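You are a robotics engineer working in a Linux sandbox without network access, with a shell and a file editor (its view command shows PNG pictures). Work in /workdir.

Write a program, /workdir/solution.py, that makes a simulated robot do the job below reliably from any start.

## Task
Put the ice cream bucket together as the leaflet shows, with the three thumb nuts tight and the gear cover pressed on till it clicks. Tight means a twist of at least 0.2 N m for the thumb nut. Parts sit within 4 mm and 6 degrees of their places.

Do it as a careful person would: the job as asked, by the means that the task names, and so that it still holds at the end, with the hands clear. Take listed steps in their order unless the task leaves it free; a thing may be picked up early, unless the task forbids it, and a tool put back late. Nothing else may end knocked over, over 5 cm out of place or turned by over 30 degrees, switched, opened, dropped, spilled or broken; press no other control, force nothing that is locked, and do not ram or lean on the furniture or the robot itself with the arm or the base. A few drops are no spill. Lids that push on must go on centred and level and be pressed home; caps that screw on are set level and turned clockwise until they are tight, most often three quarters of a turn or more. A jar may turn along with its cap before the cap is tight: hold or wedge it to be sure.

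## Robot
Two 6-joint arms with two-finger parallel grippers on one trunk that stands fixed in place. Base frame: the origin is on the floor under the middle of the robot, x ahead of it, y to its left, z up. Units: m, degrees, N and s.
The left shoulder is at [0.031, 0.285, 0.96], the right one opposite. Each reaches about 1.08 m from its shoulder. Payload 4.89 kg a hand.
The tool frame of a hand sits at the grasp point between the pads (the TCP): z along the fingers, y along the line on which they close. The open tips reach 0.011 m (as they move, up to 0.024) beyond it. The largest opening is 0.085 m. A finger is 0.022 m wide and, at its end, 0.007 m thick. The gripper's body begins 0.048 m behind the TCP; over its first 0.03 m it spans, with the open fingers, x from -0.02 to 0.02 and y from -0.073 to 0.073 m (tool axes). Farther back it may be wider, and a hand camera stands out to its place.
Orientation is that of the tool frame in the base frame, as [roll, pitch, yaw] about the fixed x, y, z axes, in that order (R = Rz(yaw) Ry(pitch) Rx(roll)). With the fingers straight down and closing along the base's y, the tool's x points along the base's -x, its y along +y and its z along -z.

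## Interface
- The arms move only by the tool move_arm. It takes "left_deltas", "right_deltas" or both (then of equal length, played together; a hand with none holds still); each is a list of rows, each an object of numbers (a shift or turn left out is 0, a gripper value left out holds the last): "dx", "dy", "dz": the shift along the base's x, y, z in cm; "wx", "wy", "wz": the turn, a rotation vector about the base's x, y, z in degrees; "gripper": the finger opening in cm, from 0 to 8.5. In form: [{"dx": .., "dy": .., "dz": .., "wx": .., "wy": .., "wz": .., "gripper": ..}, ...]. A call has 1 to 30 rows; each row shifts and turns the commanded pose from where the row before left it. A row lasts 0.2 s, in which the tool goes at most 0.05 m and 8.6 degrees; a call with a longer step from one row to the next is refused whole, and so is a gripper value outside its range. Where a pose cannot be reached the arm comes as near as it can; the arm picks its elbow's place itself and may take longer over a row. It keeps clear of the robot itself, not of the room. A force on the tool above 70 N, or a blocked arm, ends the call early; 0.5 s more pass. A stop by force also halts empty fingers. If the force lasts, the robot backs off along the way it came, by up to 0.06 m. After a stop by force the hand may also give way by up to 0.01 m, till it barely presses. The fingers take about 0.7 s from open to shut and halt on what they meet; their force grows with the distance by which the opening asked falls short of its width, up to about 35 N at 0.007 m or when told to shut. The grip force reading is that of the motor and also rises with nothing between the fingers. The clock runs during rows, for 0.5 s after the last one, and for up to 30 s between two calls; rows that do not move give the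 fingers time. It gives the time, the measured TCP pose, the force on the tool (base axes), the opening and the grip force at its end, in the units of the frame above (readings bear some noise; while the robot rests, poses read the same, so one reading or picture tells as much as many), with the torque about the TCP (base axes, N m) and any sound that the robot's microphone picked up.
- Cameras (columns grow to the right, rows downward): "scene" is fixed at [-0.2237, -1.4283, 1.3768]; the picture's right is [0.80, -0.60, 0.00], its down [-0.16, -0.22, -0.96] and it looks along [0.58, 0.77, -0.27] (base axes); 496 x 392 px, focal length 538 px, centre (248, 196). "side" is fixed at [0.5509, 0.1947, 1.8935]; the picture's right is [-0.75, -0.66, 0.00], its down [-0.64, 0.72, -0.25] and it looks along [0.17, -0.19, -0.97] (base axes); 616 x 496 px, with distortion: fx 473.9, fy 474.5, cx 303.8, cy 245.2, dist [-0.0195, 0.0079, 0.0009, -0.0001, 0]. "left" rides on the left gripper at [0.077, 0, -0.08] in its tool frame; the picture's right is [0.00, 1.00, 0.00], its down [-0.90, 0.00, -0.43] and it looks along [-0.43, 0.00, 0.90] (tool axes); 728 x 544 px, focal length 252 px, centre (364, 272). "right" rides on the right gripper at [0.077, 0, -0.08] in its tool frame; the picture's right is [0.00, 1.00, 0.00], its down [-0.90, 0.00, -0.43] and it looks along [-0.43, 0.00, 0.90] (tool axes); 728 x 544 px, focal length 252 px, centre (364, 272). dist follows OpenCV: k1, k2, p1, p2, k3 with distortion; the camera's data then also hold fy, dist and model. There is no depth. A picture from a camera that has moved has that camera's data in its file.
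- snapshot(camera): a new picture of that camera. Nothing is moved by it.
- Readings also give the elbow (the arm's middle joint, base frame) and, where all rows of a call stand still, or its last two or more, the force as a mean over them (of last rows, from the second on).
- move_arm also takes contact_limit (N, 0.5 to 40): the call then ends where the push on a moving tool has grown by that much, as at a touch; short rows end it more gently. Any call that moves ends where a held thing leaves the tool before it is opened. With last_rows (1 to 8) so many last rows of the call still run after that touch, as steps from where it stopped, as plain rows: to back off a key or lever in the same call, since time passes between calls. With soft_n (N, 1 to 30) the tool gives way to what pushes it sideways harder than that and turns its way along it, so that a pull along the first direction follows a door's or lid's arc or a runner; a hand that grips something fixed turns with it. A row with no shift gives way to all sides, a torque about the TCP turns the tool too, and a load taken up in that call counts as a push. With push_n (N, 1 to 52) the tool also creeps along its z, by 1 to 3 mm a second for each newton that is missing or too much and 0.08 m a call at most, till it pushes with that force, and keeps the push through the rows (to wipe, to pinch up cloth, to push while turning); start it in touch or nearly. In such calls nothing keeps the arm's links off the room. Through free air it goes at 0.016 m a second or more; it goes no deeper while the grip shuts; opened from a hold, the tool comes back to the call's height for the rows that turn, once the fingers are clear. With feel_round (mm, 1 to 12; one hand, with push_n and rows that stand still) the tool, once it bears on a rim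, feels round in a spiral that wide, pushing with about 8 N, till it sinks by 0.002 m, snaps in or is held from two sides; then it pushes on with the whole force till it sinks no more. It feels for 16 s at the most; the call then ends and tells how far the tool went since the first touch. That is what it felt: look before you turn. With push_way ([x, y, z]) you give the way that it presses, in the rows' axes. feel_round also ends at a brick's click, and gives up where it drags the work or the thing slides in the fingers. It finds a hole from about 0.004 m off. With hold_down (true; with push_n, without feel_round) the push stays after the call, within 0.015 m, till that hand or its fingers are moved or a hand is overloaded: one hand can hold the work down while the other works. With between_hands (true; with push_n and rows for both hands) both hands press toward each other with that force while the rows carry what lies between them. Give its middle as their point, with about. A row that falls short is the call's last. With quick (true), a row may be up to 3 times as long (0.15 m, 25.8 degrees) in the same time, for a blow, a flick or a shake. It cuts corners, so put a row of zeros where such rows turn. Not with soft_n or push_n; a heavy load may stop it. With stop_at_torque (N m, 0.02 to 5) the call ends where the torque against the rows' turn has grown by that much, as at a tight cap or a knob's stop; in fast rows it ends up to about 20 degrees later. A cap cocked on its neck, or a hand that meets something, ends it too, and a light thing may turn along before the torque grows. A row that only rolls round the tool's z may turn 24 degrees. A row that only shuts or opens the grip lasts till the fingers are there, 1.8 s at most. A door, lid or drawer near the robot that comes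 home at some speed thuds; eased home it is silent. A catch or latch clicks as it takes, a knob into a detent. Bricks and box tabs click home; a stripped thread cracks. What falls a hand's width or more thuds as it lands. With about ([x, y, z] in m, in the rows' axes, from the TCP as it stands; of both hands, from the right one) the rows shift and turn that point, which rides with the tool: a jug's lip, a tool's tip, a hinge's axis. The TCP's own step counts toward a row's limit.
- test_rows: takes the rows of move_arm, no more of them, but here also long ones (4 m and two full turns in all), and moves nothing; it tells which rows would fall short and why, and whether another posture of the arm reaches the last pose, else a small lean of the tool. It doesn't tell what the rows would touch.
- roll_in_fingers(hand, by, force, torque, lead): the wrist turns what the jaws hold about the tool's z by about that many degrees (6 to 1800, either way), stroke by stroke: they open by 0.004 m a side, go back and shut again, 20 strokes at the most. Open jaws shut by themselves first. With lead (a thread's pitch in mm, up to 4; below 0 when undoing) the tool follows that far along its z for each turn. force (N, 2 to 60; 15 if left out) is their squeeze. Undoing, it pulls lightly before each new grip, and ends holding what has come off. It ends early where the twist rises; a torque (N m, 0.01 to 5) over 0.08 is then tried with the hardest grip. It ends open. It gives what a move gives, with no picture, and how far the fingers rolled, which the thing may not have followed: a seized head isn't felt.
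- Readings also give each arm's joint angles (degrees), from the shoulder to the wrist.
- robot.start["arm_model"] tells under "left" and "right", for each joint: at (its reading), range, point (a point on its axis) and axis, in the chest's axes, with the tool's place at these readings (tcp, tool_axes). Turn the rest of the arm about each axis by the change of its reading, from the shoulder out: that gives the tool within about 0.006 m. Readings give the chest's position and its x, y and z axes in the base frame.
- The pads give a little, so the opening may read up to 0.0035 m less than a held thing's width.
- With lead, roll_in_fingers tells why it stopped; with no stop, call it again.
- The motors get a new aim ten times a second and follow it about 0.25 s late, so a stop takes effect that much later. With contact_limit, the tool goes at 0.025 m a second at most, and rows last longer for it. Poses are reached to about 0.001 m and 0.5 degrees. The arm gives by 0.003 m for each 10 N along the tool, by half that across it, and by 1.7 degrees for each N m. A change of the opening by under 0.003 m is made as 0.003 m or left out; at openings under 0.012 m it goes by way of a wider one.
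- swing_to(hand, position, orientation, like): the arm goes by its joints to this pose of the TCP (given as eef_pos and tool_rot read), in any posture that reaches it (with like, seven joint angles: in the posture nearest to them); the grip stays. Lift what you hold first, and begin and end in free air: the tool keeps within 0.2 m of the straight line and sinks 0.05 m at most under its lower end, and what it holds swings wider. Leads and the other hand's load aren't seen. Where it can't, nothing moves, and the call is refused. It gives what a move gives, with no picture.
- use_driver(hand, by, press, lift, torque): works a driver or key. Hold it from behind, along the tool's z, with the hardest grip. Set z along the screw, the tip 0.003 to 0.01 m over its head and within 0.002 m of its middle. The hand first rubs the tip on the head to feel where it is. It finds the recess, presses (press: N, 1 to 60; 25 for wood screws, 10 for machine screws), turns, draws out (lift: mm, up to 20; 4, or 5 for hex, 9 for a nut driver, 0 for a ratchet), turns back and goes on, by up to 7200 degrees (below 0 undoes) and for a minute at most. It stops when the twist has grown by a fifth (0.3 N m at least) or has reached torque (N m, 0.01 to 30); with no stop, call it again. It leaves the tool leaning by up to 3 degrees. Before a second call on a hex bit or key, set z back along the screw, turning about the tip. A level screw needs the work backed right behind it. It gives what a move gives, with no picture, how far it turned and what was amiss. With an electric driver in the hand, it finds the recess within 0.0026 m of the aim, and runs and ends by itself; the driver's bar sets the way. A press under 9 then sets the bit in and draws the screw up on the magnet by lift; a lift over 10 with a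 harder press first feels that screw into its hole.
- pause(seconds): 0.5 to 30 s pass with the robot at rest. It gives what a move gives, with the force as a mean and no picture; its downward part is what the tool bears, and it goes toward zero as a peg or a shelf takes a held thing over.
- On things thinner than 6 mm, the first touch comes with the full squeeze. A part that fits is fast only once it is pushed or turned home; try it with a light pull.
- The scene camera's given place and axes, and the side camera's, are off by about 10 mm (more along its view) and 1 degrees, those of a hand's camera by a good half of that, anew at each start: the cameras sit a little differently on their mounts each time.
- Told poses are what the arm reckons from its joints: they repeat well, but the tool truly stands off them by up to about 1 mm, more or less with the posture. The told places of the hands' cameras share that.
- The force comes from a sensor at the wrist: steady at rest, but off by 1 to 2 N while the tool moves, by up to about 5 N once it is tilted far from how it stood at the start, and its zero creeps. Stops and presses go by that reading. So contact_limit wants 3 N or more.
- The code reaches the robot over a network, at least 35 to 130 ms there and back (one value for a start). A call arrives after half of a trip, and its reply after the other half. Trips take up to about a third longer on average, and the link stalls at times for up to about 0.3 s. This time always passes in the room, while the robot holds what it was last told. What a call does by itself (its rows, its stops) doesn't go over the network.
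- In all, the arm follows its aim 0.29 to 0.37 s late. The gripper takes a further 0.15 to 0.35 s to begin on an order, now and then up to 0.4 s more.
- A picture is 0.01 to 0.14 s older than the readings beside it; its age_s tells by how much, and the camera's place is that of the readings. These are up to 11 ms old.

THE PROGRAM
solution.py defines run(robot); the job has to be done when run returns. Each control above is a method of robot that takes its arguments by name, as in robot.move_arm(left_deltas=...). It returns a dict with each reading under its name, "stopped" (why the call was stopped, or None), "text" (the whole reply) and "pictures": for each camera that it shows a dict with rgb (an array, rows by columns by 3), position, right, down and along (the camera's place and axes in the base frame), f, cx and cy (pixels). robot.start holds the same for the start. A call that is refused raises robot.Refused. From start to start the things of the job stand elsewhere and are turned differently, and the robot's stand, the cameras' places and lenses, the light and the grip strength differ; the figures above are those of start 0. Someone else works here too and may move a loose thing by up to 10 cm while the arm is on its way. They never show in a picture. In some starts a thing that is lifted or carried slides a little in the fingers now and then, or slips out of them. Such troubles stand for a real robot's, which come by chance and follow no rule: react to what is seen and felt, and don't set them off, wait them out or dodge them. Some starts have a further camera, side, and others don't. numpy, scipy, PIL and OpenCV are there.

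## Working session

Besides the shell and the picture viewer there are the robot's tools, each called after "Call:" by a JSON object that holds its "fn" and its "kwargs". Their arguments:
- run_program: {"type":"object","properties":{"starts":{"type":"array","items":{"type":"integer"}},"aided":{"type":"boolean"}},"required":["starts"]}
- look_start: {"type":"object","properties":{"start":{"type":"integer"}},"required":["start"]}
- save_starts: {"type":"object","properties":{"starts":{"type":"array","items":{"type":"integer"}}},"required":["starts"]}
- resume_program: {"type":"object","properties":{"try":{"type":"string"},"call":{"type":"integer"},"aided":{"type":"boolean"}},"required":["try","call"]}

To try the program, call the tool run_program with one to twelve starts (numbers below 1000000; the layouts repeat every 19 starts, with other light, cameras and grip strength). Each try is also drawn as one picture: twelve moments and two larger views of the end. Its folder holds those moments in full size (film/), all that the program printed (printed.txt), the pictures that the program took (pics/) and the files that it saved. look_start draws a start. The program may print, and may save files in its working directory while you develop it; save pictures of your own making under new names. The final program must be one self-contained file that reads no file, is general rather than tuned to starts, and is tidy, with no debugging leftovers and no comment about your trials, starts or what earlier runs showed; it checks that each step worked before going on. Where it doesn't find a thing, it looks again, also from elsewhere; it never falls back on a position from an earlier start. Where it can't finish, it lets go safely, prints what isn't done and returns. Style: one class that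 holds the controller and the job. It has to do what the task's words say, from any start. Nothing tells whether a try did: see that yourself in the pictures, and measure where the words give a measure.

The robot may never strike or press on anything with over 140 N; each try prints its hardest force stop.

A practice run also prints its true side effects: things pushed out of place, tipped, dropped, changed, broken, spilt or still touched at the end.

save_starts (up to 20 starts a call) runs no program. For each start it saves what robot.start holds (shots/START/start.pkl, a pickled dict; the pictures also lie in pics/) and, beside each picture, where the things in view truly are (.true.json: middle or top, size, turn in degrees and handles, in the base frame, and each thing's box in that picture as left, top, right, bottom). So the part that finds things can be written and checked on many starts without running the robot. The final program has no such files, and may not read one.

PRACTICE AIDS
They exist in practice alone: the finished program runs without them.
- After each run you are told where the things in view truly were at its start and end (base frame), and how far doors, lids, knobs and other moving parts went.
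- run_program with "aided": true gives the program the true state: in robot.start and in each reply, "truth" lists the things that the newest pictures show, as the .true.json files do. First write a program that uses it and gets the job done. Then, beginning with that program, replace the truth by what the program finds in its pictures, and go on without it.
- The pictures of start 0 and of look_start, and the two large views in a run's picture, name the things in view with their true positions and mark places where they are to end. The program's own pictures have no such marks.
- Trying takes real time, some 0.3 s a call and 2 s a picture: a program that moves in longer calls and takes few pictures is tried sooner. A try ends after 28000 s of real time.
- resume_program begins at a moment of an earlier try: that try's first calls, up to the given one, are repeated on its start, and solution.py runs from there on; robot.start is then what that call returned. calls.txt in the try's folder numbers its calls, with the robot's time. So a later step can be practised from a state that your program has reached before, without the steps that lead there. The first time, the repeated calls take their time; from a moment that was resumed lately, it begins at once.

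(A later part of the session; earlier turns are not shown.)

```bash
cd /workdir; cat src/f_job.py
```

```text
# ---------------------------------------------------------------- the controller and the job

class Mishap(Exception):
    """A step went wrong in a way that a new try may mend; lost: a thing that is not where it was."""

    def __init__(self, text, lost=None):
        super().__init__(text)
        self.lost = lost


class Impasse(Exception):
    """The job can't go on."""


class Assembler:
    def __init__(self, robot):
        self.robot, self.now = robot, dict(robot.start)
        self.lenses = {}
        for hand in HANDS:
            told = inverse(self.tool(hand)) @ told_camera(robot.start['pictures'][hand])
            self.lenses[hand] = SimpleNamespace(told=told, mount=told.copy())
        self.hand = 'right'     # the hand at work; the other one waits aside
        self.load = None        # the thing in that hand, and its pose in the tool's frame
        self.things = []        # all that has been found
        self.built = []         # the bucket and what is fitted to it
        self.table = None
        self.sounds = []

    # ------------------------------------------------------------ moving

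    def tool(self, hand=None):
        roll, pitch, yaw = self.now[f'{hand or self.hand}_tool_rot']
        return pose(self.now[f'{hand or self.hand}_eef_pos'], yaw, pitch, roll)

    def gap(self):
        return self.now[f'{self.hand}_finger_gap']

    def call(self, control, **arguments):
        """Runs a control and takes in its readings; gives why it stopped early, if it did."""
        try:
            reply = getattr(self.robot, control)(**arguments)
        except self.robot.Refused as refusal:
            raise Mishap(f'{control} was refused: {refusal}')
        self.now.update(reply)
        self.sounds += [line for line in reply['text'].splitlines() if line.startswith('heard')]
        if self.load:
            thing = self.load.thing
            self.relocate(thing, self.tool() @ self.load.pose)
            if self.gap() < 0.002 or 'left the tool' in (reply['stopped'] or ''):
                self.load = None
                self.relocate(thing, self.fallen(thing))
                raise Mishap(f'the {thing.kind} slipped out of the fingers')
        return reply['stopped']

    def fallen(self, thing):
        """The pose that a thing would have after sinking straight down, onto its seat or the table."""
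        if thing.kind in SEATS and self.over_bucket(thing.pose) and thing.pose[2, 3] > TABLE + SEATS[thing.kind].height - 0.005:
            return raised(thing.pose, TABLE + SEATS[thing.kind].height - thing.pose[2, 3])
        return raised(thing.pose, TABLE - skin_now(thing)[:, 2].min())

    def relocate(self, thing, place):
        """Notes a thing's new pose; what is fitted to the bucket goes along with it."""
        motion = place @ inverse(thing.pose)
        for part in self.built if thing.kind == 'bucket' else [thing]:
            part.pose = motion @ part.pose

    def follow(self, path, gap=None, **options):
        """Moves the hand through poses that are a row apart; tells whether it got to the end."""
        path = path + path[-1:] * SETTLING_ROWS
        for first in range(0, len(path), 30):
            some = path[first:first + 30]
            steps = [difference(b, a) for a, b in zip([path[first - 1] if first else self.tool()] + some, some)]
            rows = [dict(zip(('dx', 'dy', 'dz', 'wx', 'wy', 'wz'), np.r_[100 * step[:3], np.degrees(step[3:])].tolist()))
                    for step in steps]
            if gap is not None:
                rows[0]['gripper'] = 100 * gap
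            if self.call('move_arm', **{f'{self.hand}_deltas': rows}, **options):
                return False
        return True

    def move(self, goal, pace=0.02, **options):
        return self.follow(glide(self.tool(), goal, pace), **options)

    def grip(self, gap):
        self.call('move_arm', **{f'{self.hand}_deltas': [dict(gripper=100 * gap)]})

    def bulk(self, gap, load):
        """Points all over a hand and what it holds, in the tool's frame."""
        skin = hand_skin(round(gap * 1000))
        return np.r_[skin, carry(load.pose, SKINS[load.thing.kind])] if load else skin

    def room(self, hand, tool, bulk, spared=()):
        """The arm's least distance to the table and the things but the spared ones, and to the clutter."""
        balls = posture(hand, tool).balls
        points, radii = np.r_[carry(tool, bulk), balls], np.r_[np.zeros(len(bulk)), np.full(len(balls), 0.055)]
        least = min(0.04, 4 * (points[:, 2] - radii - TABLE).min() + 0.006)
        for thing in self.things:
            if least > -0.02 and thing not in spared:
                local = carry(inverse(thing.pose), points)
                low, high = BOUNDS[thing.kind]
                near = np.maximum(low - local, local - high).max(1) - radii < least
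                if near.any():
                    least = min(least, (distance_to(SOLIDS[thing.kind], local[near]) - radii[near]).min())
        if not self.table:
            return least, 0.04
        return least, (np.maximum(on_map(self.table, self.table.apart, points), points[:, 2] - TABLE - CLUTTER_HEIGHT) - radii).min()

    def aloft(self, tool, bulk):
        """The pose raised so far that the bulk passes over everything on the table."""
        top = max([TABLE + 0.175] + [skin_now(thing)[:, 2].max() for thing in self.built])
        return raised(tool, max(0, top + 0.025 - carry(tool, bulk)[:, 2].min()))

    def routes(self, goal, bulk):
        """Lists of corners on ways to a pose, the plainest first."""
        start = self.tool()
        steps = [pose(turn(UP, yaw) @ (0.05, 0, 0)) for yaw in range(0, 360, 60)]
        for leave, arrive in [(pose(), pose())] + [(step, pose()) for step in steps] + [(pose(), step) for step in steps]:
            for extra in (0, 0.05, -0.06):
                a, b = leave @ start, arrive @ goal
                over = [raised(end, max(0, self.aloft(end, bulk)[2, 3] - end[2, 3] + extra)) for end in (a, b)]
                yield [start, a, *over, b, goal]

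    def travel(self, goal, gap=None):
        """Goes to a pose over the top of things, on the first route that leaves enough room."""
        hand, spared = self.hand, [self.load.thing] if self.load else []
        bulk = self.bulk(max(self.gap(), gap or 0), self.load)
        ends = [(end[:3, 3], self.room(hand, end, bulk, spared)) for end in (self.tool(), goal)]
        best, best_lack = None, math.inf
        for corners in self.routes(goal, bulk):
            for long_way in (False, True):
                path = [drawn_in(hand, tool) for leg, (a, b) in enumerate(zip(corners, corners[1:])) if not np.allclose(a, b)
                        for tool in glide(a, b, 0.04, long_way and leg == 2)] or [goal]
                postures = [posture(hand, tool) for tool in corners[:1] + path]
                if all(p.reached for p in postures[1:]) and abs(np.diff([p.angles for p in postures], axis=0)).max() < 60:
                    break
            else:
                continue
            lack = 0
            for tool in path:
                wanted = np.min([(0.025, 0.025)] + [np.array(room) + 0.25 * np.linalg.norm(tool[:3, 3] - end) for end, room in ends], axis=0)
                room = self.room(hand, tool, bulk, spared)
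                lack = max(lack, *(wanted - room), math.inf if room[0] < min(0.002, wanted[0] - 0.002) else 0)
            if lack < best_lack:
                best, best_lack = path, lack
            if lack < 0.004:
                break
        if best is None:
            raise Mishap('there is no clear way for the arm')
        if not self.follow([tool for a, b in zip([self.tool()] + best, best) for tool in glide(a, b, 0.048)], gap):
            raise Mishap('the arm was stopped on its way')

    def park(self):
        self.travel(pose(np.array([0.45, 0.5, 1.08]) * mirror(self.hand)) @ DOWN, WIDEST)

    def use(self, hand):
        if hand != self.hand:
            self.park()
            self.hand = hand

    # ------------------------------------------------------------ looking

    def view(self):
        picture = self.robot.snapshot(camera=self.hand)['pictures'][self.hand]
        return make_view(picture, self.hand, self.gap(), self.lenses[self.hand])

    def survey(self, round_number):
        """Pictures of the whole table from both hands; each round takes them from other places."""
        views = []
        for hand in sorted(HANDS, key=lambda hand: hand == self.hand):
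            self.use(hand)
            for x, y, z, yaw, tilt in SURVEY:
                place = np.array([x - 0.04 * round_number, y + (0, 0.1, -0.08)[round_number], z]) * mirror(hand)
                self.travel(drawn_in(hand, pose(place, (yaw + 25 * round_number) * mirror(hand)[1], 180 - tilt)), WIDEST)
                views.append(self.view())
        return views

    def calibrate(self, views):
        """Finds the true mounts of the hands' cameras: first by the pads, then by the plainest things on the table."""
        lenses, marks = list(self.lenses.values()), []
        for hand in HANDS:
            find_pads([view for view in views if view.hand == hand])
        adjust(views, [], [], (3, 2, 2), lenses)
        sweep = new_sweep(views, *WORK_AREA)
        for kind in ('bucket', 'frame', 'can', 'lid', 'cover', 'gear'):
            marks += search(sweep, kind, marks, least=0)
        for _ in range(2):
            adjust(views, [standing(mark) for mark in marks], marks, (6, 5, 4, 3, 2, 2), lenses)

    def take_stock(self):
        """Finds all parts, and what else stands on the table."""
        wanted = dict(bucket=1, frame=1, rest=1, can=1, lid=1, cover=1, dasher=1, gear=1, nut=3, crank=1)
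        for round_number in range(3):
            views = self.survey(round_number)
            if not self.table:
                self.calibrate(views)
            sweep = new_sweep(views, *WORK_AREA)
            for kind in [kind for kind in wanted if wanted[kind]]:
                found = search(sweep, kind, self.things, wanted[kind])
                self.things += found
                wanted[kind] -= len(found)
            missing = [kind for kind in wanted if wanted[kind] and kind != 'rest']
            if len(missing) < 4:
                bodies = [standing(thing, 3) for thing in self.things]
                adjust(views, bodies, self.things, (3, 2, 2, 1.5), list(self.lenses.values()))
                self.table = map_table(sweep, self.things)
            if not missing:
                self.built = self.loose('bucket')
                return
        raise Impasse(f'not found: {", ".join(missing)}')

    def loose(self, kind=None):
        return [thing for thing in self.things if kind in (None, thing.kind) and thing not in self.built]

    def views_round(self, point, distance):
        """Goes round a point and gives one view of it after another, from wherever the arm reaches."""
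        axis = self.tool()[:3, 0]
        tools = []
        for step in range(5):
            side = math.degrees(math.atan2(axis[1], axis[0])) + 72 * step
            tool = pose((*point[:2], TABLE), side + 180) @ DOWN @ pose((distance - 0.077, 0, 0))
            tool = drawn_in(self.hand, self.aloft(tool, hand_skin(85)))
            room, apart = self.room(self.hand, tool, hand_skin(85))
            if posture(self.hand, tool).reached and room > 0.015 and apart > 0.01:
                tools.append(tool)
        while tools:
            roll = posture(self.hand, self.tool()).angles[5]
            tools.sort(key=lambda tool: abs(posture(self.hand, tool).angles[5] - 0.8 * roll))
            self.travel(tools.pop(0), WIDEST)
            yield self.view()

    def look(self, target=None):
        """Takes a picture and corrects by it what is known of the load, the assembly and the loose things near by."""
        view = self.view()
        if self.load:
            self.fit_load(view)
        for thing in self.loose():
            if not (self.load and thing is self.load.thing):
                self.check(view, thing, thing is target)
        if self.over_bucket(view.tool) and camera_of(view)[2, 3] > TABLE + 0.19:
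            self.fit_assembly(view)
        return view

    def over_bucket(self, place):
        return np.linalg.norm((place - self.built[0].pose)[:2, 3]) < 0.14

    def fit_load(self, view):
        thing, axes = self.load.thing, view.tool[:3, :3]
        thing.pose = view.tool @ self.load.pose
        share, _ = refit([view], thing, self.things, (1.5, 1.5, 0.5), (1, 2, 1.5), axes)
        slid, slid_share = hunt([view], thing, self.things, (12, 1.5, 12), (2, 15, 3), axes, view.tool[:3, 3])
        if slid_share > max(0.4, share + (0.2 if thing.kind == 'nut' else 0.08)):
            thing.pose, share = slid, slid_share
        if share < 0.3:
            raise Mishap(f'the {thing.kind} does not show in the fingers as it should')
        self.load.pose = inverse(view.tool) @ thing.pose

    def fit_assembly(self, view):
        bucket = self.built[0]
        before = pose((*bucket.pose[:2, 3], TABLE), yaw_of(bucket.pose))
        for widely in (False, True):
            if widely:
                lead = max(self.built, key=lambda thing: agreement([view], thing, self.things)[1])
                place = hunt([view], lead, self.things, (10, 10, 0.5), (0.1, 0.1, 4), np.eye(3), before[:3, 3])[0]
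                self.relocate(bucket, place @ inverse(lead.pose) @ bucket.pose)
            group = body(self.built, (2, 2, 0.4), (0.15, 0.15, 1.5))
            group.before = pose((*bucket.pose[:2, 3], TABLE), yaw_of(bucket.pose))
            for widths in ((5, 3), (2, 2, 1.5)):
                adjust([view], [group], self.things, widths)
            rated = [agreement([view], thing, self.things) for thing in self.built]
            if sum(((0.35 if widely else 0.45) - share) * count for share, count in rated) < 15:
                return
            self.relocate(bucket, before)
        raise Mishap('the bucket is not where it was', bucket)

    def check(self, view, thing, needed):
        """Makes sure that a loose thing in plain view is still there; follows it if it was moved."""
        seen = sightings([view], thing, self.things)
        if not seen or not needed and np.linalg.norm(middle_of(thing) - camera_of(view)[:3, 3]) > 0.33:
            return
        others = [other for other in self.things if other is not thing]
        trial = Thing(thing.kind, thing.pose)
        group = standing(trial, 2)
        for widths in ((5, 4, 3), (2, 2)):
            adjust([view], [group], others, widths)
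        share, count = agreement([view], trial, others)
        if share < 0.5 and count > 30:
            twist = (2, 2, 4) if thing.kind == 'crank' or tumbled(thing) else (0.1, 0.1, 3 if thing.kind in TURNED else 0.01)
            found = hunt([view], thing, self.things, (5, 5, 1), twist, np.eye(3), middle_of(thing))
            trial.pose, share = max((trial.pose, share), found, key=lambda rated: rated[1])
< truncated lines 292-483 >
...elf.move(drawn_in(self.hand, raised(self.tool(), height)), 0.012)
        self.look()

    def holding_at(self, place):
        """The tool's pose that puts the load at a pose."""
        return place @ inverse(self.load.pose)

    def let_go(self):
        """Opens the fingers and draws them straight back off the thing."""
        gap = self.load.how.release if self.load else self.gap() + 0.014
        self.load = None
        self.grip(min(WIDEST, max(gap, 0.022)))
        self.move(drawn_in(self.hand, backed(self.tool(), 0.045)), 0.012)

    def set_down(self, place):
        self.travel(self.holding_at(raised(place, 0.04)))
        self.look()
        self.move(self.holding_at(raised(place, 0.008)), 0.005, contact_limit=5)
        self.move(self.holding_at(raised(place, -0.008)), 0.002, contact_limit=4)
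        thing = self.load.thing
        if thing.pose[2, 3] > place[2, 3] + 0.009:
            raise Mishap(f'the {thing.kind} met something on its way down')
        self.let_go()
        thing.pose = place
        thing.pose = self.fallen(thing)
        self.look(thing)

    def shift(self, plan):
        self.attend(plan.thing, lambda: (self.take(plan), self.lift(), self.set_down(plan.goal)))

    def shift_aside(self, thing, hands=HANDS, keep_off=(), turns=ROUND):
        """Carries a loose thing to a free spot; if it can't be taken, moves a neighbour that hinders the hand."""
        plan = self.plan_shift(thing, hands, keep_off, turns)
        if plan:
            return self.shift(plan)
        near = [other for other in self.loose() + self.built[:1] if other is not thing and other.kind != 'rest']
        near.sort(key=lambda other: distance_to(SOLIDS[other.kind], carry(inverse(other.pose), [middle_of(thing)]))[0])
        for group in [[other] for other in near[:3]] + [near[:2], near[:3], near]:
            wished = self.plan_shift(thing, hands, keep_off, turns, group + self.built * (self.built[0] in group))
            for other in group if wished else ():
                tool = thing.pose @ wished.grip
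                arm = np.r_[carry(tool, hand_skin(85)), posture(wished.hand, tool).balls[:5], skin_now(thing)]
                if other.kind == 'bucket' and self.bring_bucket_near(thing, arm[::5]):
                    return
                plan = other.kind != 'bucket' and self.plan_shift(other, HANDS, [*keep_off, arm])
                if plan:
                    return self.shift(plan)
        raise Impasse(f'the {thing.kind} is out of reach')

    def attend(self, thing, action):
        """Does something with a thing; after a mishap, gets the hand free and finds things again."""
        try:
            action()
            return
        except Mishap as mishap:
            print(f'{mishap}; trying again')
            lost = mishap.lost
        for _ in range(3):
            try:
                self.free_hand()
                for some in [thing] if lost is None or lost is thing else [lost, thing]:
                    self.find_again(some)
                return
            except Mishap as mishap:
                print(f'{mishap}; looking again')
        raise Impasse(f'the hand does not get back to the {thing.kind}')

    def free_hand(self):
        """Sets down what the hand holds, right where it is or else on a free spot, and draws back."""
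        if self.load and self.load.thing.kind != 'bucket':
            thing = self.load.thing
            below = Thing(thing.kind, self.fallen(thing))
            try:
                if self.over_bucket(thing.pose) or any(overlap(below, other) for other in self.loose() if other is not thing):
                    return self.put_away()
            except Mishap as mishap:
                print(mishap)
            if self.load:
                self.move(raised(self.tool(), TABLE - self.tool()[2, 3]), 0.004, contact_limit=4)
        self.let_go()

    def put_away(self):
        """Sets what the hand holds back on the table."""
        thing, grip = self.load.thing, inverse(self.load.pose)
        self.move(drawn_in(self.hand, self.aloft(self.tool(), self.bulk(self.gap(), self.load))), 0.005, contact_limit=12)
        for ways in ways_to_set_down(thing, ROUND):
            places = self.free_places(thing, ways, [self.hand])
            for cost, place in sorted(((cost + effort(self.hand, place @ grip, 0.05)[0], place) for cost, place in places),
                                      key=lambda r: r[0]):
                if cost < math.inf and self.crowding(self.hand, place @ grip, self.load.how.release, thing) < 40:
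                    return self.set_down(place)
        raise Mishap(f'there is no free spot for the {thing.kind}')

    # ------------------------------------------------------------ the steps of the job

    def bring_bucket_near(self, stuck=None, shunned=np.zeros((0, 3))):
        """Clears the way and pulls the bucket to where the hands get at all of it; tells whether that was needed."""
        bucket = self.built[0]
        for count in range(12):
            track, in_way = self.workplace(stuck, shunned)
            if np.allclose(track[0], track[-1]):
                return count > 0
            if in_way:
                ring = np.array([turn(UP, yaw) @ (0.135, 0, 0) for yaw in ROUND])
                self.shift_aside(in_way[0], keep_off=[(track[:, None] + ring).reshape(-1, 3)])
            else:
                self.attend(bucket, lambda: self.pull_bucket(track[-1] - track[0]))
        raise Impasse('the bucket could not be brought within reach')

    def pull_bucket(self, shift):
        bucket, plans = self.built[0], []
        for hand in HANDS:
            for grip, tilt in upright_grips('bucket'):
                tool = bucket.pose @ grip
                lead = unit((tool[:3, 3] - bucket.pose[:3, 3])[:2]) @ unit(shift[:2])
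                if lead > 0.5 and tilt <= 30:
                    cost = tilt + 150 * (1 - lead) + sum(effort(hand, end, 0.05)[0] for end in (tool, pose(shift) @ tool))
                    if cost < math.inf:
                        cost += self.crowding(hand, tool, 0.036, bucket)
                        cost += sum(self.crowding(hand, pose(share * shift) @ tool, 0.036, *self.built) for share in (0.5, 1))
                        plans.append(SimpleNamespace(thing=bucket, hand=hand, how=HOLDS['bucket'], grip=grip, cost=cost))
        plan = min(plans, key=lambda plan: plan.cost, default=None)
        if not plan or plan.cost == math.inf:
            raise Impasse('the bucket can not be taken by its rim')
        self.take(plan)
        pulled = self.move(pose(shift) @ self.tool(), 0.005, contact_limit=25)
        self.let_go()
        if not pulled:
            raise Mishap('the bucket met something')
        self.find_again(bucket)

    def line_up(self, place):
        """Brings the load to a pose that is given anew after each look; tells whether it met nothing."""
        for _ in range(3):
            if not self.move(self.holding_at(place()), 0.005, contact_limit=5):
                return False
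            self.look()
            off = difference(place(), self.load.thing.pose)
            if np.linalg.norm(off[:2]) < 0.0004 and np.linalg.norm(off[3:]) < 0.008:
                break
        return True

    def insert(self, stud, yaw):
        """Lowers the load onto its seat, lining it up by sight wherever the way gets narrow."""
        thing, kind = self.load.thing, self.load.thing.kind
        part = SEATS[kind]

        def over_seat(height):
            place = raised(self.seat_of(kind, stud, yaw), height)
            if kind in ('lid', 'frame') and height >= part.gates[0]:
                place[:2, 3] = self.seat_of('gear')[:2, 3]
            return place

        def height_left():
            return thing.pose[2, 3] - over_seat(part.proud)[2, 3]

        self.travel(self.holding_at(over_seat(part.gates[0] + 0.025)))
        self.look()
        for attempt in range(3):
            if all(self.line_up(lambda: over_seat(gate)) for gate in part.gates):
                self.sink(over_seat, part.gates[-1], part.proud)
            if attempt and height_left() > 0.003:
                self.call('move_arm', **{f'{self.hand}_deltas': [{}] * 3}, push_n=7, feel_round=3, push_way=[0, 0, -1])
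                self.move(raised(self.tool(), -height_left() - 0.003), 0.003, contact_limit=5)
            if height_left() < 0.003:
                return
            self.move(raised(self.tool(), part.gates[0] + 0.004 - part.proud - height_left()), 0.005, contact_limit=15)
            self.look()
        raise Mishap(f'the {kind} does not go in')

    def sink(self, over_seat, gate, proud):
        """The last stretch down: slowly through the gate and onto the seat."""
        heights = [gate]
        while heights[-1] > proud - 0.004:
            heights.append(heights[-1] - (0.005 if gate - 0.008 > heights[-1] > proud + 0.008 else 0.002))
        self.follow([self.holding_at(over_seat(height)) for height in heights[1:]], contact_limit=5)

    def sits(self, thing, stud, proud):
        """Whether a part is thought to be on its seat, at most so much too high."""
        seat = self.seat_of(thing.kind, stud)
        off = (thing.pose - seat)[:3, 3]
        askew = abs(wrap(yaw_of(thing.pose) - yaw_of(seat))) if SEATS[thing.kind].yaws == (0,) else 0
        return np.linalg.norm(off[:2]) < 0.0035 and -0.003 < off[2] < proud + 0.003 and max(askew, lean_of(thing.pose)) < 5

    def confirm(self, thing, stud):
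        """Measures a part and the assembly from two sides, and makes sure that it sits where it belongs."""
        views = list(islice(self.views_round(thing.pose[:3, 3], 0.1), 2))
        for view in views:
            self.fit_assembly(view)
        share, _ = refit(views, thing, self.things, 2, (2, 2, 2 if thing.kind in TURNED else 0.01))
        if share < 0.35 or not self.sits(thing, stud, 0):
            raise Mishap(f'the {thing.kind} does not sit right')

    def come_down_on(self, place, gap, thing):
        """Brings the handier hand, fingers straight down, to just over a pose; gives the tool's pose in that frame."""
        rated = [(effort(hand, place @ grip, 0.04)[0] + 5 * (hand != self.hand), hand, grip)
                 for hand in HANDS for grip in (pose(yaw=yaw) @ DOWN for yaw in ROUND)]
        cost, hand, grip = min(((cost + self.crowding(hand, place @ grip, gap, thing), hand, grip) for cost, hand, grip in rated),
                               key=lambda r: r[0])
        if cost == math.inf:
            raise Impasse(f'no hand gets at the {thing.kind}')
        self.use(hand)
        self.travel(raised(place @ grip, 0.035), gap)
        self.look()
        return grip

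    def tighten(self, nut, stud):
        """Rolls a nut down its stud, between the fingers, till the twist has risen."""
        def grip_place():
            seat = self.seat_of('nut', stud)
            return raised(seat, nut.pose[2, 3] - seat[2, 3] + HOLDS['nut'].height + tip_reach(HOLDS['nut'].width))

        centred = np.linalg.norm((self.tool() - grip_place())[:3, 3] * (1, 1, 0.4)) < 0.0012 and lean_of(self.tool()) > 178.5
        if not (self.load and centred):
            self.let_go()
            grip = self.come_down_on(grip_place(), HOLDS['nut'].opening, nut)
            if not self.move(grip_place() @ grip, 0.005, contact_limit=6):
                raise Mishap('the hand met something on its way to the nut')
        self.load = None
        for _ in range(5):
            if 'torque' in (self.call('roll_in_fingers', hand=self.hand, by=1080, lead=NUT_PITCH, torque=NUT_TORQUE) or ''):
                nut.pose = self.seat_of('nut', stud)
                return self.let_go()
        raise Mishap('the nut does not get tight')

    def press_home(self, cover):
        """Presses the held cover down till it clicks; the finger tips come to bear on its top."""
        for force in (28, 40):
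            if not self.clicked():
                self.call('move_arm', **{f'{self.hand}_deltas': [{}] * 12}, push_n=force)
        if not self.clicked():
            raise Mishap('the cover did not click')
        cover.pose[2, 3] = self.seat_of('cover')[2, 3]
        self.load = None
        self.move(raised(self.tool(), 0.004), 0.002, gap=HOLDS['cover'].release)

    def clicked(self):
        return any('snap' in sound or 'click' in sound for sound in self.sounds)

    def fit(self, thing, stud):
        """One try at fitting a part; where no grip serves for both taking and fitting it, it is brought nearer first."""
        kind, part = thing.kind, SEATS[thing.kind]
        if not self.sits(thing, stud, part.proud) or kind == 'cover' and not self.clicked():
            seats = [(0, self.seat_of(kind, stud, yaw)) for yaw in part.yaws]
            seat = seats[0][1]
            hands = [hand for hand in HANDS if reaches(hand, seat[:3, 3] + UP * (HOLDS[kind].height + 0.04))] or HANDS
            if kind == 'cover' and (tumbled(thing) or not (self.over_bucket(thing.pose) or self.find_slot(thing))):
                return self.shift_aside(thing, hands, turns=ROUND if tumbled(thing) else ROUND[10:15])
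            plan = self.best_carry(thing, seats, part.gates[0] + 0.03, part.tilt)
            if not plan:
                return self.shift_aside(thing, hands)
            self.take(plan)
            self.lift(max(0.05, (seat[2, 3] + part.gates[0] - thing.pose[2, 3]) * self.over_bucket(thing.pose)))
            self.sounds.clear()
            self.insert(stud, yaw_of(plan.goal) - yaw_of(seat))
            if kind == 'cover':
                self.press_home(thing)
            if kind != 'nut':
                self.let_go()
        if kind == 'nut':
            self.tighten(thing, stud)
        self.confirm(thing, stud)
        self.built.append(thing)

    def install(self, kind, stud):
        count = len(self.built)
        for _ in range(16):
            if awkwardness(self.built[0].pose, 0) == math.inf:
                self.bring_bucket_near()
            seat = self.seat_of(kind, stud)
            thing = min(self.loose(kind), key=lambda thing: np.linalg.norm((thing.pose - seat)[:3, 3]))
            self.attend(thing, lambda: self.fit(thing, stud))
            if len(self.built) > count:
                return
        raise Impasse(f'the {kind} could not be fitted')

    def work(self):
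        try:
            self.take_stock()
            self.bring_bucket_near()
            for kind, stud in STEPS:
                self.install(kind, stud)
                print(f'{kind} fitted')
        except (Mishap, Impasse) as trouble:
            left = ', '.join(kind for kind, _ in STEPS[max(0, len(self.built) - 1):])
            print(f'{trouble}. Not done: {left}')
        try:
            if self.load or self.tool()[2, 3] < TABLE + 0.2:
                self.free_hand()
            self.park()
        except Mishap as mishap:
            print(f'{mishap}; the hand stays where it is')


def run(robot):
    Assembler(robot).work()
```

```bash
cd /workdir; sed -n 288,490p src/f_job.py
```

```text
        if share < 0.5 and count > 30:
            twist = (2, 2, 4) if thing.kind == 'crank' or tumbled(thing) else (0.1, 0.1, 3 if thing.kind in TURNED else 0.01)
            found = hunt([view], thing, self.things, (5, 5, 1), twist, np.eye(3), middle_of(thing))
            trial.pose, share = max((trial.pose, share), found, key=lambda rated: rated[1])
        if share > 0.38:
            thing.pose = trial.pose if needed else thing.pose
        elif count > 30:
            before = middle_of(thing)
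            found = self.search_near([view], thing)
            moved = np.linalg.norm(middle_of(thing) - before) > 0.008
            if moved and not self.load or needed and not found and share < 0.28:
                raise Mishap(f'the {thing.kind} is not where it was', thing)

    def search_near(self, views, thing, reach=0.17):
        """Looks for a thing on the table round its last known place, any way up; tells whether it was found."""
        middle = middle_of(thing)[:2]
        spread = reach + np.ptp(SKINS[thing.kind][:, :2]) / 2
        others = self.loose() if thing.kind == 'bucket' else [other for other in self.things if other is not thing]
        about_yaw = yaw_of(thing.pose) if thing.kind == 'bucket' else None
        sweep = new_sweep(views, middle - spread, middle + spread)
        for found in search(sweep, thing.kind, others, 2, about_yaw=about_yaw, any_way_up=True):
            if on_map(self.table, self.table.inside, middle_of(found)) > 0.004 and agreement(views, found, others)[1] > 25:
                self.relocate(thing, found.pose)
                return True
        return False

    def search_on_seat(self, views, thing):
        """Looks for a part that was let go over the bucket on or near its seat; tells whether it was found."""
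        if thing.kind not in SEATS or not self.over_bucket(thing.pose) or skin_now(thing)[:, 2].min() < TABLE + 0.008:
            return False
        seat, rated = SEATS[thing.kind], []
        others = [other for other in self.things if other is not thing]
        for height in np.arange(0.003, min(seat.gates[0], 0.066), 0.012):
            place = pose((*thing.pose[:2, 3], TABLE + seat.height + height), yaw_of(thing.pose))
            twist = (10, 10, 8 if thing.kind in TURNED else 0.01)
            rated.append(hunt(views, Thing(thing.kind, place), others, (10, 10, 7), twist, np.eye(3), place[:3, 3]))
        place, share = max(rated, key=lambda r: r[1])
        if share > 0.45:
            thing.pose = place
        return share > 0.45

    def find_again(self, thing):
        """Finds a thing anew, first round where it was, then on the whole table."""
        views = []
        for view in self.views_round(middle_of(thing), 0.11):
            views.append(view)
            if len(views) > 1 and (self.search_on_seat(views, thing) or self.search_near(views, thing)):
                return
        for round_number in range(3):
            if self.search_near(self.survey(round_number), thing, 0.55):
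                return
        raise Impasse(f'the {thing.kind} is lost')

    def find_slot(self, cover):
        """Turns the cover's frame so that x points out of its slot; tells whether the slot was seen."""
        self.use(min(HANDS, key=lambda hand: posture(hand, raised(cover.pose, 0.2) @ DOWN).stretch))
        views = []
        for view in self.views_round(cover.pose[:3, 3], 0.19):
            self.check(view, cover, True)
            views.append(view)
            yaw = slot_of(views, cover, self.things)
            if yaw is not None:
                cover.pose = cover.pose @ pose(yaw=yaw)
                facing = self.aloft(cover.pose @ pose((0.09, 0, 0), 180) @ DOWN, hand_skin(85))
                if posture(self.hand, facing).reached and min(self.room(self.hand, facing, hand_skin(85))) > 0.015:
                    self.travel(facing)
                    yaw = slot_of([self.look(cover)], cover, self.things)
                    cover.pose = cover.pose @ pose(yaw=yaw or 0)
                return True
        return False

    # ------------------------------------------------------------ planning

    def seat_of(self, kind, stud=None, yaw=0):
        """Where a part belongs, going by the parts that are already fitted."""
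        seat, bucket = SEATS[kind], self.built[0].pose
        host = next(thing for thing in self.built if thing.kind == seat.host)
        place = carry(host.pose, UP * BOUNDS[host.kind][1][2] * (host.kind != 'frame'))
        if stud is not None:
            place = carry(host.pose @ pose(yaw=stud), (STUD_CIRCLE / 1000, 0, 0.17))
        return pose((*place[:2], bucket[2, 3] + seat.height), yaw + yaw_of(host.pose if host.kind == 'frame' else bucket))

    def crowding(self, hand, tool, gap, *spared):
        """What it costs for an open hand to come to a pose among the other things, and to rise from it."""
        rooms = []
        for near in (tool, raised(tool, 0.04), backed(tool, 0.04)):
            rooms.append(self.room(hand, near, hand_skin(round(gap * 1000)), spared))
            if rooms[-1][0] < 0.002:
                return math.inf
        room, apart = np.min(rooms, axis=0)
        return 40 * max(0, 1 - room / 0.015) ** 2 + 1500 * max(0, 0.025 - apart)

    def best_carry(self, thing, goals, rise, most_tilt=180, spared=()):
        """The cheapest hand, grip and goal (of those given, with their costs) to take and set down a thing, or None."""
        (how, grips), known = ways_to_hold(thing), {}

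        def once(function, hand, tool, *more):
            key = (function.__name__, hand, (tool.round(4) + 0.0).tobytes())
            if key not in known:
                known[key] = function(hand, tool, *more)
            return known[key]

        picks = [(*effort(hand, thing.pose @ grip, 0.05), price, hand, grip)
                 for hand in HANDS for grip, price in grips if 180 - lean_of(grip) < most_tilt + 1]
        best, least = None, math.inf
        for cost, roll, price, hand, grip in sorted(picks, key=lambda pick: pick[0] + pick[2]):
            if cost + price + 12 >= least:
                break
            cost += price + self.crowding(hand, thing.pose @ grip, how.opening, thing, *spared)
            skin = carry(grip, hand_skin(round(how.release * 1000)))
            for extra, goal in goals:
                if cost + extra + 12 >= least:
                    break
                if (skin @ goal[2, :3]).min() + goal[2, 3] < TABLE:
                    continue
                more, last_roll = once(effort, hand, goal @ grip, rise)
                total = cost + extra + more + 0.04 * abs(last_roll - roll)
                if total < least:
                    total += once(self.crowding, hand, goal @ grip, how.release, thing)
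                if total < least:
                    best, least = SimpleNamespace(thing=thing, hand=hand, how=how, grip=grip, goal=goal, cost=total), total
        return best

    def free_places(self, thing, ways, hands, keep_off=()):
        """Poses of a thing that lies in one of the ways on free spots within the hands' reach, with their costs."""
        taken = [skin_now(other) for other in self.things if other is not thing] + list(keep_off)
        from_any, from_tall = (distances_from(footprints(self.table, [points[points[:, 2] > height] for points in taken]))
                               for height in (0, TABLE + 0.07))
        spots = grid_of(*[np.arange(low, high, 0.025) for low, high in zip(*WORK_AREA)], [TABLE])
        able = np.array([sum(reaches(hand, spot + UP * (HOLDS[thing.kind].height + 0.1)) for hand in hands) for spot in spots])
        spots, able, costs = spots[able > 0], able[able > 0], []
        for way in ways:
            feet = spots[:, None] + carry(way, SKINS[thing.kind][::1 + len(SKINS[thing.kind]) // 100])
            near, tall, edge, clutter = (on_map(self.table, values, feet).min(1)
                                         for values in (from_any, from_tall, self.table.inside, self.table.apart))
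            cost = 500 * np.max([0.045 - near, 0.075 - tall, 0.085 - edge, 0 * near], axis=0) - 5 * able
            cost += 40 * np.linalg.norm((spots - middle_of(thing))[:, :2], axis=1) + 10
            costs.append(np.where((near > 0.015) & (edge > 0.025) & (clutter > 0.09), cost, math.inf))
        order = np.argsort(np.min(costs, axis=0))
        places = [(cost[index], pose(spots[index]) @ way)
                  for index in np.r_[order[:8], order[8:60:4]] for way, cost in zip(ways, costs) if cost[index] < math.inf]
        if tumbled(thing):
            places = [(cost + 1500 * drop, raised(place, drop)) for cost, place in places for drop in (0.004, 0.012)]
        return sorted(places, key=lambda place: place[0])

    def plan_shift(self, thing, hands=HANDS, keep_off=(), turns=ROUND, spared=()):
        """The best carry of a loose thing to a free spot, where it is to lie as near to upright as it can; or None."""
        plans = (self.best_carry(thing, self.free_places(thing, ways, hands, keep_off), 0.05, spared=spared)
                 for ways in ways_to_set_down(thing, turns))
        return next(filter(None, plans), None)

    def workplace(self, stuck, shunned):
        """The easiest track that brings the bucket within reach and off the shunned points, and the things in its way."""
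        bucket, rated = self.built[0].pose, []
        for shift in grid_of(np.arange(-14, 5) * 0.02, np.arange(-10, 11) * 0.02, [0]):
            place, length = pose(shift) @ bucket, np.linalg.norm(shift)
            cost = awkwardness(place)
            if (distance_to(SOLIDS['bucket'], carry(inverse(place), shunned)) < 0.02).any():
                continue
            if cost < math.inf and (not length or on_map(self.table, self.table.inside, place[:3, 3]) > 0.105):
                track = bucket[:3, 3] + np.outer(np.linspace(0, 1, 12), shift)
                in_way = [thing for thing in self.loose() if length and in_the_way(thing, track)]
                cost += sum(math.inf if thing.kind == 'rest' or thing is stuck else 1.2 if thing.kind in ('nut', 'gear') else 2
                            for thing in in_way)
                cost += 1.5 * (length > 0) + 8 * length + 60 * max(0, 0.21 - on_map(self.table, self.table.apart, place[:3, 3]))
                if cost < math.inf:
                    rated.append((cost, track, in_way))
        if not rated:
            raise Impasse('the bucket can not be brought within reach')
        return min(rated, key=lambda r: r[0])[1:]

    # ------------------------------------------------------------ handling

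    def take(self, plan):
        """Closes the hand on a thing, looking at it again and again on the way down."""
        thing, how = plan.thing, plan.how
        self.use(plan.hand)
        over = self.aloft(backed(thing.pose @ plan.grip, 0.05), self.bulk(how.opening, None))
        self.travel(drawn_in(self.hand, over), how.opening)
        self.look(thing)
        self.travel(backed(thing.pose @ plan.grip, 0.05))
        self.look(thing)
        for _ in range(2):
            if not self.move(thing.pose @ plan.grip, 0.005, contact_limit=6):
                raise Mishap(f'the hand met something on its way to the {thing.kind}')
            self.look(thing)
            if np.linalg.norm(difference(thing.pose @ plan.grip, self.tool())[:3]) < 0.0015:
                break
        self.grip(0)
        if not max(0.002, how.width - 0.006) < self.gap() < how.width + 0.006:
            raise Mishap(f'the fingers did not close on the {thing.kind}')
        held = inverse(self.tool()) @ thing.pose
        self.load = SimpleNamespace(thing=thing, how=how, pose=pose((0, -carry(held, plan.grip[:3, 3])[1], 0)) @ held)

    def lift(self, height=0.05):
        self.move(drawn_in(self.hand, raised(self.tool(), height)), 0.012)
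        self.look()

    def holding_at(self, place):
        """The tool's pose that puts the load at a pose."""
        return place @ inverse(self.load.pose)

    def let_go(self):
```

```bash
cd /workdir; cat src/a_geo.py src/b_parts.py src/c_arm.py
```

```text
"""Puts the ice cream bucket together: can, dasher, lid, frame, three nuts, crown gear, crank, cover."""
import math
from functools import lru_cache
from itertools import islice, product
from types import SimpleNamespace

import cv2
import numpy as np
from numpy.linalg import inv as inverse
from scipy.spatial.transform import Rotation

UP = np.array([0.0, 0.0, 1.0])


# ---------------------------------------------------------------- poses (4 x 4 matrices)

def turn(axis, degrees):
    return Rotation.from_rotvec(np.asarray(axis, float) * degrees, degrees=True).as_matrix()


def pose(place=(0, 0, 0), yaw=0.0, pitch=0.0, roll=0.0):
    out = np.eye(4)
    out[:3, :3] = Rotation.from_euler('xyz', [roll, pitch, yaw], degrees=True).as_matrix()
    out[:3, 3] = place
    return out


def carry(a, points):
    return np.asarray(points, float) @ a[:3, :3].T + a[:3, 3]


def nudged(a, step):
    """The pose shifted by step[:3] and turned about its own origin by step[3:] (rad), in the outer axes."""
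    out = a.copy()
    out[:3, 3] += step[:3]
    out[:3, :3] = Rotation.from_rotvec(step[3:]).as_matrix() @ a[:3, :3]
    return out


def difference(a, b):
    """The step that takes pose b to pose a."""
    return np.r_[a[:3, 3] - b[:3, 3], Rotation.from_matrix(a[:3, :3] @ b[:3, :3].T).as_rotvec()]


def yaw_of(a):
    return math.degrees(math.atan2(a[1, 0], a[0, 0]))


def lean_of(a):
    return math.degrees(math.acos(min(1.0, max(-1.0, a[2, 2]))))


def wrap(degrees, period=360.0):
    return (degrees + period / 2) % period - period / 2


def unit(v):
    return v / np.maximum(np.linalg.norm(v, axis=-1, keepdims=True), 1e-12)


def grid_of(*axes):
    return np.stack(np.meshgrid(*axes, indexing='ij'), -1).reshape(-1, len(axes))


# ---------------------------------------------------------------- solids (given in mm)

def rod(foot, length, radius, bore=0.0, along='z', yaw=0.0):
    """A cylinder or cone; radius and bore are one value, or one for each end."""
    frame = pose(yaw=yaw) @ pose(np.array(foot) / 1000, pitch=90 * (along == 'x'))
    return SimpleNamespace(frame=frame, half=None, length=length / 1000,
                           radius=np.ones(2) * radius / 1000, bore=np.ones(2) * bore / 1000)


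def box(xs, ys, zs, yaw=0.0, roll=0.0):
    spans = np.array([xs, ys, zs]) / 1000
    return SimpleNamespace(frame=pose(yaw=yaw) @ pose(spans.mean(1), roll=roll),
                           half=(spans[:, 1] - spans[:, 0]) / 2)


def cone_span(eye, rays, radius, length):
    """Where rays enter and leave an endless cone about z."""
    slope = (radius[1] - radius[0]) / length
    r0, dr = radius[0] + slope * eye[2], slope * rays[:, 2]
    a = rays[:, 0] ** 2 + rays[:, 1] ** 2 - dr ** 2
    a = np.where(abs(a) < 1e-14, 1e-14, a)
    b = rays[:, :2] @ eye[:2] - r0 * dr
    square = b * b - a * (eye[:2] @ eye[:2] - r0 ** 2)
    root = np.sqrt(np.maximum(square, 0))
    t0, t1 = (-b - root) / a, (-b + root) / a
    enter = np.where((a < 0) & (dr < 0), -np.inf, t0)
    leave = np.where((a < 0) & (dr > 0), np.inf, t1)
    missed = (square < 0) & (a > 0)
    return np.where(missed, np.inf, enter), np.where(missed, -np.inf, leave)


def first_hit(solids, eye, rays):
    """For each ray, the multiple of it at which it first meets a solid, and that solid's index (or -1)."""
    best, which = np.full(len(rays), np.inf), np.full(len(rays), -1)
    for index, solid in enumerate(solids):
        o = (eye - solid.frame[:3, 3]) @ solid.frame[:3, :3]
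        d = rays @ solid.frame[:3, :3]
        d = np.where(abs(d) < 1e-12, 1e-12, d)
        if solid.half is not None:
            a, b = (-solid.half - o) / d, (solid.half - o) / d
            enter, leave = np.minimum(a, b).max(1), np.maximum(a, b).min(1)
        else:
            a, b = -o[2] / d[:, 2], (solid.length - o[2]) / d[:, 2]
            enter, leave = cone_span(o, d, solid.radius, solid.length)
            enter, leave = np.maximum(enter, np.minimum(a, b)), np.minimum(leave, np.maximum(a, b))
            if solid.bore[0]:
                a, b = cone_span(o, d, solid.bore, solid.length)
                enter = np.where((a <= enter) & (enter <= b), b, enter)
        hit = (enter < leave) & (enter > 0) & (enter < best)
        best[hit], which[hit] = enter[hit], index
    return best, which


def distance_to(solids, points):
    """How far each point lies outside the nearest of the solids (below zero: inside)."""
    best = np.full(len(points), np.inf)
    for solid in solids:
        p = (points - solid.frame[:3, 3]) @ solid.frame[:3, :3]
        if solid.half is not None:
            over = abs(p) - solid.half
        else:
            share, r = np.clip(p[:, 2] / solid.length, 0, 1), np.hypot(p[:, 0], p[:, 1])
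            radial = r - np.interp(share, [0, 1], solid.radius)
            if solid.bore[0]:
                radial = np.maximum(radial, np.interp(share, [0, 1], solid.bore) - r)
            over = np.c_[radial, abs(p[:, 2] - solid.length / 2) - solid.length / 2]
        best = np.minimum(best, np.linalg.norm(np.maximum(over, 0), axis=1) + np.minimum(over.max(1), 0))
    return best


def stations(length, spacing):
    count = max(1, round(length / spacing))
    return (np.arange(count) + 0.5) / count


def edges_of(solid, spacing, eye=None):
    """Rows of (point, tangent, outward normal) on a solid's sharp edges, or on a rod's outline from an eye."""
    rows = []
    if solid.half is not None:
        for k in range(3 if eye is None else 0):
            for signs in ((1, 1), (1, -1), (-1, 1), (-1, -1)):
                out = np.insert(np.array(signs, float), k, 0)
                along = np.outer(2 * stations(2 * solid.half[k], spacing) - 1, np.eye(3)[k])
                rows.append(np.broadcast_arrays((out + along) * solid.half, np.eye(3)[k], unit(out)))
    elif eye is None:
        for radii, side in ((solid.radius, 1), (solid.bore, -1)):
            for end in (0, 1) if radii[0] else ():
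                angle = 2 * np.pi * stations(max(2 * np.pi * radii[end], 16 * spacing), spacing)
                radial = np.c_[np.cos(angle), np.sin(angle), 0 * angle]
                rows.append((radial * radii[end] + UP * end * solid.length, np.cross(UP, radial),
                             unit(side * radial + (2 * end - 1) * UP)))
    else:
        o = (eye - solid.frame[:3, 3]) @ solid.frame[:3, :3]
        slope = (solid.radius[1] - solid.radius[0]) / solid.length
        cosine = (solid.radius[0] + slope * o[2]) / max(math.hypot(o[0], o[1]), 1e-9)
        for side in (1, -1) if abs(cosine) < 0.95 else ():
            angle = math.atan2(o[1], o[0]) + side * math.acos(cosine)
            radial = np.array([math.cos(angle), math.sin(angle), 0])
            line = UP + slope * radial
            points = radial * solid.radius[0] + np.outer(stations(solid.length, spacing) * solid.length, line)
            rows.append(np.broadcast_arrays(points, unit(line), radial))
    if not rows:
        return np.zeros((0, 3, 3))
    rows = np.concatenate([np.stack(row, 1) for row in rows]) @ solid.frame[:3, :3].T
    rows[:, 0] += solid.frame[:3, 3]
    return rows


def skin_of(solids, spacing):
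    """Points all over the solids' surfaces."""
    points = []
    for solid in solids:
        if solid.half is not None:
            steps = [np.linspace(-1, 1, 2 + int(2 * half / spacing)) for half in solid.half]
            grid = np.stack(np.meshgrid(*steps), -1).reshape(-1, 3)
            own = grid[abs(grid).max(1) == 1] * solid.half
        else:
            angle, share = np.meshgrid(2 * np.pi * stations(2 * np.pi * solid.radius.max() + 4 * spacing, spacing),
                                       np.linspace(0, 1, 2 + int(solid.length / spacing)))
            radius = np.interp(share, [0, 1], solid.radius)
            own = np.stack([radius * np.cos(angle), radius * np.sin(angle), share * solid.length], -1).reshape(-1, 3)
        points.append(carry(solid.frame, own))
    points = np.concatenate(points)
    return points[distance_to(solids, points) > -0.0005]


# ---------------------------------------------------------------- the parts, each about the middle of its foot

STUDS = (75.0, 180.0, -75.0)
STUD_CIRCLE = 113.0


def forks(places, foot, seat):
    """Posts with a notch on top, for the crank's shaft."""
    solids = []
    for x in places:
        solids.append(box((x - 3.9, x + 3.9), (-10.9, 10.9), (foot, seat)))
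        solids += [box((x - 3.9, x + 3.9), ys, (seat, seat + 13.5)) for ys in ((-10.9, -5.3), (5.3, 10.9))]
    return solids


def part_solids():
    def hoop(z):
        radius = 88.3 + 11.9 * np.array([z, z + 13.2]) / 139.5
        return rod((0, 0, z), 13.2, radius, radius - 1)

    def lug(yaw):
        return [box((98.7, 124.7), (-12.8, 12.8), (145.4, 150.8), yaw), rod((STUD_CIRCLE, 0, 150.8), 23.4, 2.6, yaw=yaw)]

    bucket = [rod((0, 0, 0), 139.5, (88.1, 100), (76.5, 88.7)), rod((0, 0, 0), 15, 80), hoop(16.2), hoop(98)]
    frame = [rod((0, 0, 0), 11, 37.1, 5.8), rod((0, 0, 11), 6.2, 31.6, 27.4),
             box((35, 114), (-10.6, 10.6), (0, 10))] + forks((46, 110.1), 10, 30.8)
    for yaw in STUDS:
        bucket += lug(yaw)
        frame += [box((35, 106), (-9.7, 9.7), (0, 10), yaw), rod((STUD_CIRCLE, 0, 0), 11.1, 12, 3.6, yaw=yaw)]
    dasher = [rod((0, 0, 0), 160.1, 4.9), rod((0, 0, 160.1), 4.3, (4.9, 3))]
    dasher += [box((-43.7, 43.7), (-2.1, 2.1), (z, z + 11.7)) for z in (0, 87.6)]
    dasher += [box((-2.1, 2.1), (-43.7, 43.7), (z, z + 11.5)) for z in (0, 29.8, 59.8)]
    dasher += [box((34.1, 43.7), (-1.7, 1.7), (11.7, 87.6), yaw) for yaw in (0, 180)]
    crank = [rod((x, 0, z), length, radius, along='x') for x, z, length, radius in (
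        (14.1, 0, 11.1, 13.4), (25.2, 0, 105.5, 3.8), (100.5, 0, 4.2, 7.3), (115.5, 0, 4.2, 7.3),
        (135.7, -70, 20, (6.7, 9.7)), (155.7, -70, 28.3, 9.7), (184, -70, 7, (9.7, 6.5)))]
    return dict(
        bucket=bucket, lug=lug(0), frame=frame, dasher=dasher,
        crank=crank + [box((130.7, 135.7), (-6.3, 6.3), (-77.3, 6.8))],
        rest=[box((-50.8, 50.8), (-39.7, 39.7), (0, 14.5))] + forks((-25.1, 38.9), 14.5, 90),
        can=[rod((0, 0, 0), 114.3, 48.1, 45.2), rod((0, 0, 0), 3, 45.2)],
        lid=[rod((0, 0, 0), 12.1, 52.4, 5.6), rod((0, 0, 12.1), 16.1, 14.9, 5.6)],
        nut=[rod((0, 0, 4.8), 11.4, 13.5, 2.8), rod((0, 0, 0), 4.8, 9, 2.8)],
        gear=[rod((0, 0, 0), 6.6, 26.1, 4.9), rod((0, 0, 6.6), 14.5, 10.5, 4.9)],
        cover=[rod((0, 0, 0), 44.3, 35.7), rod((0, 0, 44.3), 19.1, 9)],
        pads=[box((-10.3, 11.4), ys, (-26, 11.1)) for ys in ((42.5, 49), (-49, -42.5))])


SOLIDS = part_solids()
SKINS = {kind: skin_of(solids, 0.007) for kind, solids in SOLIDS.items()}
BOUNDS = {kind: (skin.min(0), skin.max(0)) for kind, skin in SKINS.items()}
HULLS = {kind: box(*(1000 * np.array(bounds).T + (-1, 1))) for kind, bounds in BOUNDS.items()}


def resting(kind, turned):
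    """The pose in which a part that is turned so lies on the plane z = 0, with its middle over the origin."""
    turned = pose(-turned[:3, 3]) @ turned
    x, y, _ = carry(turned, np.mean(BOUNDS[kind], axis=0))
    return pose((-x, -y, -carry(turned, SKINS[kind])[:, 2].min())) @ turned


UPRIGHT = {kind: resting(kind, pose(pitch=-29 * (kind == 'crank'))) for kind in SOLIDS}
CRANK_ON_REST = pose((-0.1025, 0, 0.0942))
LYING = {kind: [resting(kind, turned) for turned in turns] for kind, turns in dict(
    can=[pose(pitch=90)],
    dasher=[pose(pitch=90) @ pose(yaw=yaw) for yaw in (45, -45)],
    lid=[pose(pitch=90)],
    nut=[pose(pitch=lean) for lean in (90, 180)],
    gear=[pose(pitch=lean) for lean in (90, 137, 180)],
    crank=[pose(roll=roll) for roll in (87, -87)],
    cover=[pose(pitch=lean) for lean in (90, 145)]).items()}


# ---------------------------------------------------------------- the arms and hands

HANDS = ('left', 'right')
DOWN = pose(pitch=180)
SHOULDER = np.array([0.06, 0.42, 0.96])
UPPER_ARM, FOREARM, SIDE_STEP, WRIST_LINK, HAND_LENGTH = 0.425, 0.392, 0.134, 0.1, 0.242
JOINT_RANGES = np.array([[-170, 170], [-95, 112], [2, 164], [-66, 273], [-170, 170], [-175, 175]])
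FULL_STRETCH = 0.812
WIDEST = 0.085
SETTLING_ROWS = 4


def cross(a, b):
    return np.array([a[1] * b[2] - a[2] * b[1], a[2] * b[0] - a[0] * b[2], a[0] * b[1] - a[1] * b[0]])


def mirror(hand):
    return np.array([1.0, 1.0 if hand == 'left' else -1.0, 1.0])


def posture(hand, tool):
    """The elbow-up posture for a tool pose: joint angles, stretch, and points along wrist and forearm."""
    flip = mirror(hand)
    x, z = tool[:3, 0] * flip, tool[:3, 2] * flip
    wrist = tool[:3, 3] * flip - HAND_LENGTH * z - SHOULDER
    heading = math.atan2(wrist[1], wrist[0]) + math.asin(min(1.0, SIDE_STEP / math.hypot(wrist[0], wrist[1])))
    ahead = np.array([math.cos(heading), math.sin(heading), 0])
    aside = cross(ahead, UP)
    link = unit(cross(aside, z))
    joint = wrist - WRIST_LINK * link
    stretch = math.hypot(joint @ ahead, joint[2])
    elbow = math.acos(min(1.0, (stretch ** 2 - UPPER_ARM ** 2 - FOREARM ** 2) / (2 * UPPER_ARM * FOREARM)))
    lift = math.atan2(joint @ ahead, joint[2]) - math.atan2(FOREARM * math.sin(elbow), UPPER_ARM + FOREARM * math.cos(elbow))
    angles = np.degrees([-heading, lift, elbow, lift + elbow + math.atan2(link[2], link @ ahead),
                         math.acos(min(1.0, max(-1.0, z @ aside))), math.atan2(x @ cross(z, link), -x @ link)])
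    knee, end = UPPER_ARM * (ahead * math.sin(lift) + UP * math.cos(lift)), joint - SIDE_STEP * aside
    balls = [wrist, wrist + 0.05 * z, (wrist + joint) / 2, joint, (joint + end) / 2]
    balls += [end + share * (knee - end) for share in (0, 0.15, 0.3, 0.45, 0.6)]
    within = (angles > JOINT_RANGES[:, 0] + 3).all() and (angles < JOINT_RANGES[:, 1] - 3).all()
    return SimpleNamespace(angles=angles, stretch=stretch, balls=(np.array(balls) + SHOULDER) * flip,
                           reached=within and stretch <= FULL_STRETCH and 25 < angles[4] < 155)


def drawn_in(hand, tool):
    """The pose, drawn toward the shoulder as far as is needed to reach it."""
    for _ in range(6):
        beyond = posture(hand, tool).stretch - FULL_STRETCH
        if beyond <= 0:
            break
        tool = pose(unit((SHOULDER * mirror(hand) - tool[:3, 3]) * (1, 1, 0)) * (beyond + 0.002)) @ tool
    return tool


def raised(a, height):
    return pose(UP * height) @ a


def glide(a, b, pace=0.045, long_way=False):
    """Poses from a (left out) to b, a row apart, that turn about the vertical as far as they can."""
    change = b[:3, :3] @ a[:3, :3].T
    yaw = math.degrees(math.atan2(change[1, 0] - change[0, 1], change[0, 0] + change[1, 1]))
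    yaw -= math.copysign(360, yaw) * long_way
    step = difference(b, a)
    step[3:] = Rotation.from_matrix(turn(UP, -yaw) @ change).as_rotvec()
    count = max(1, math.ceil(np.linalg.norm(step[:3]) / pace), math.ceil(math.hypot(yaw, math.degrees(np.linalg.norm(step[3:]))) / 7.5))
    return [nudged(nudged(a, share * step), np.r_[0, 0, 0, 0, 0, math.radians(share * yaw)])
            for share in np.arange(1, count + 1) / count]


def tip_reach(gap):
    """How far the finger tips stand beyond the TCP at this opening."""
    return 0.024 - 0.0571 * (1 - math.sqrt(1 - (gap / 0.1142 - 0.103) ** 2))


def finger_solids(gap):
    """Pads, fingers, links and palm of a gripper, in its tool frame."""
    y, tip = gap * 500, tip_reach(gap) * 1000
    solids = []
    for yaw in (0, 180):
        solids += [box((-11, 11), (y, y + 7), (tip - 37.5, tip), yaw),
                   box((-8, 8), (y + 7, y + 13), (tip - 42, tip - 8), yaw),
                   box((-14, 14), (0.8 * y, y + 19), (-60, tip - 37), yaw),
                   box((-14, 14), (y + 17, y + 33), (-60, tip - 43), yaw),
                   box((-14, 14), (y, min(y + 48, 74)), (-70, tip - 57), yaw)]
    return solids + [box((-20, 20), (-68, 68), (-120, -48))]


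@lru_cache(maxsize=None)
def hand_skin(gap_mm):
    """Points all over a hand with its camera."""
    bulk = [rod((0, 0, -190), 110, 42), box((58, 112), (-25, 25), (-125, -70)), box((-55, 58), (-18, 18), (-125, -80)),
            box((30, 90), (-10, 10), (-150, -100))]
    return np.r_[skin_of(finger_solids(gap_mm / 1000), 0.009), skin_of(bulk, 0.015)]
```

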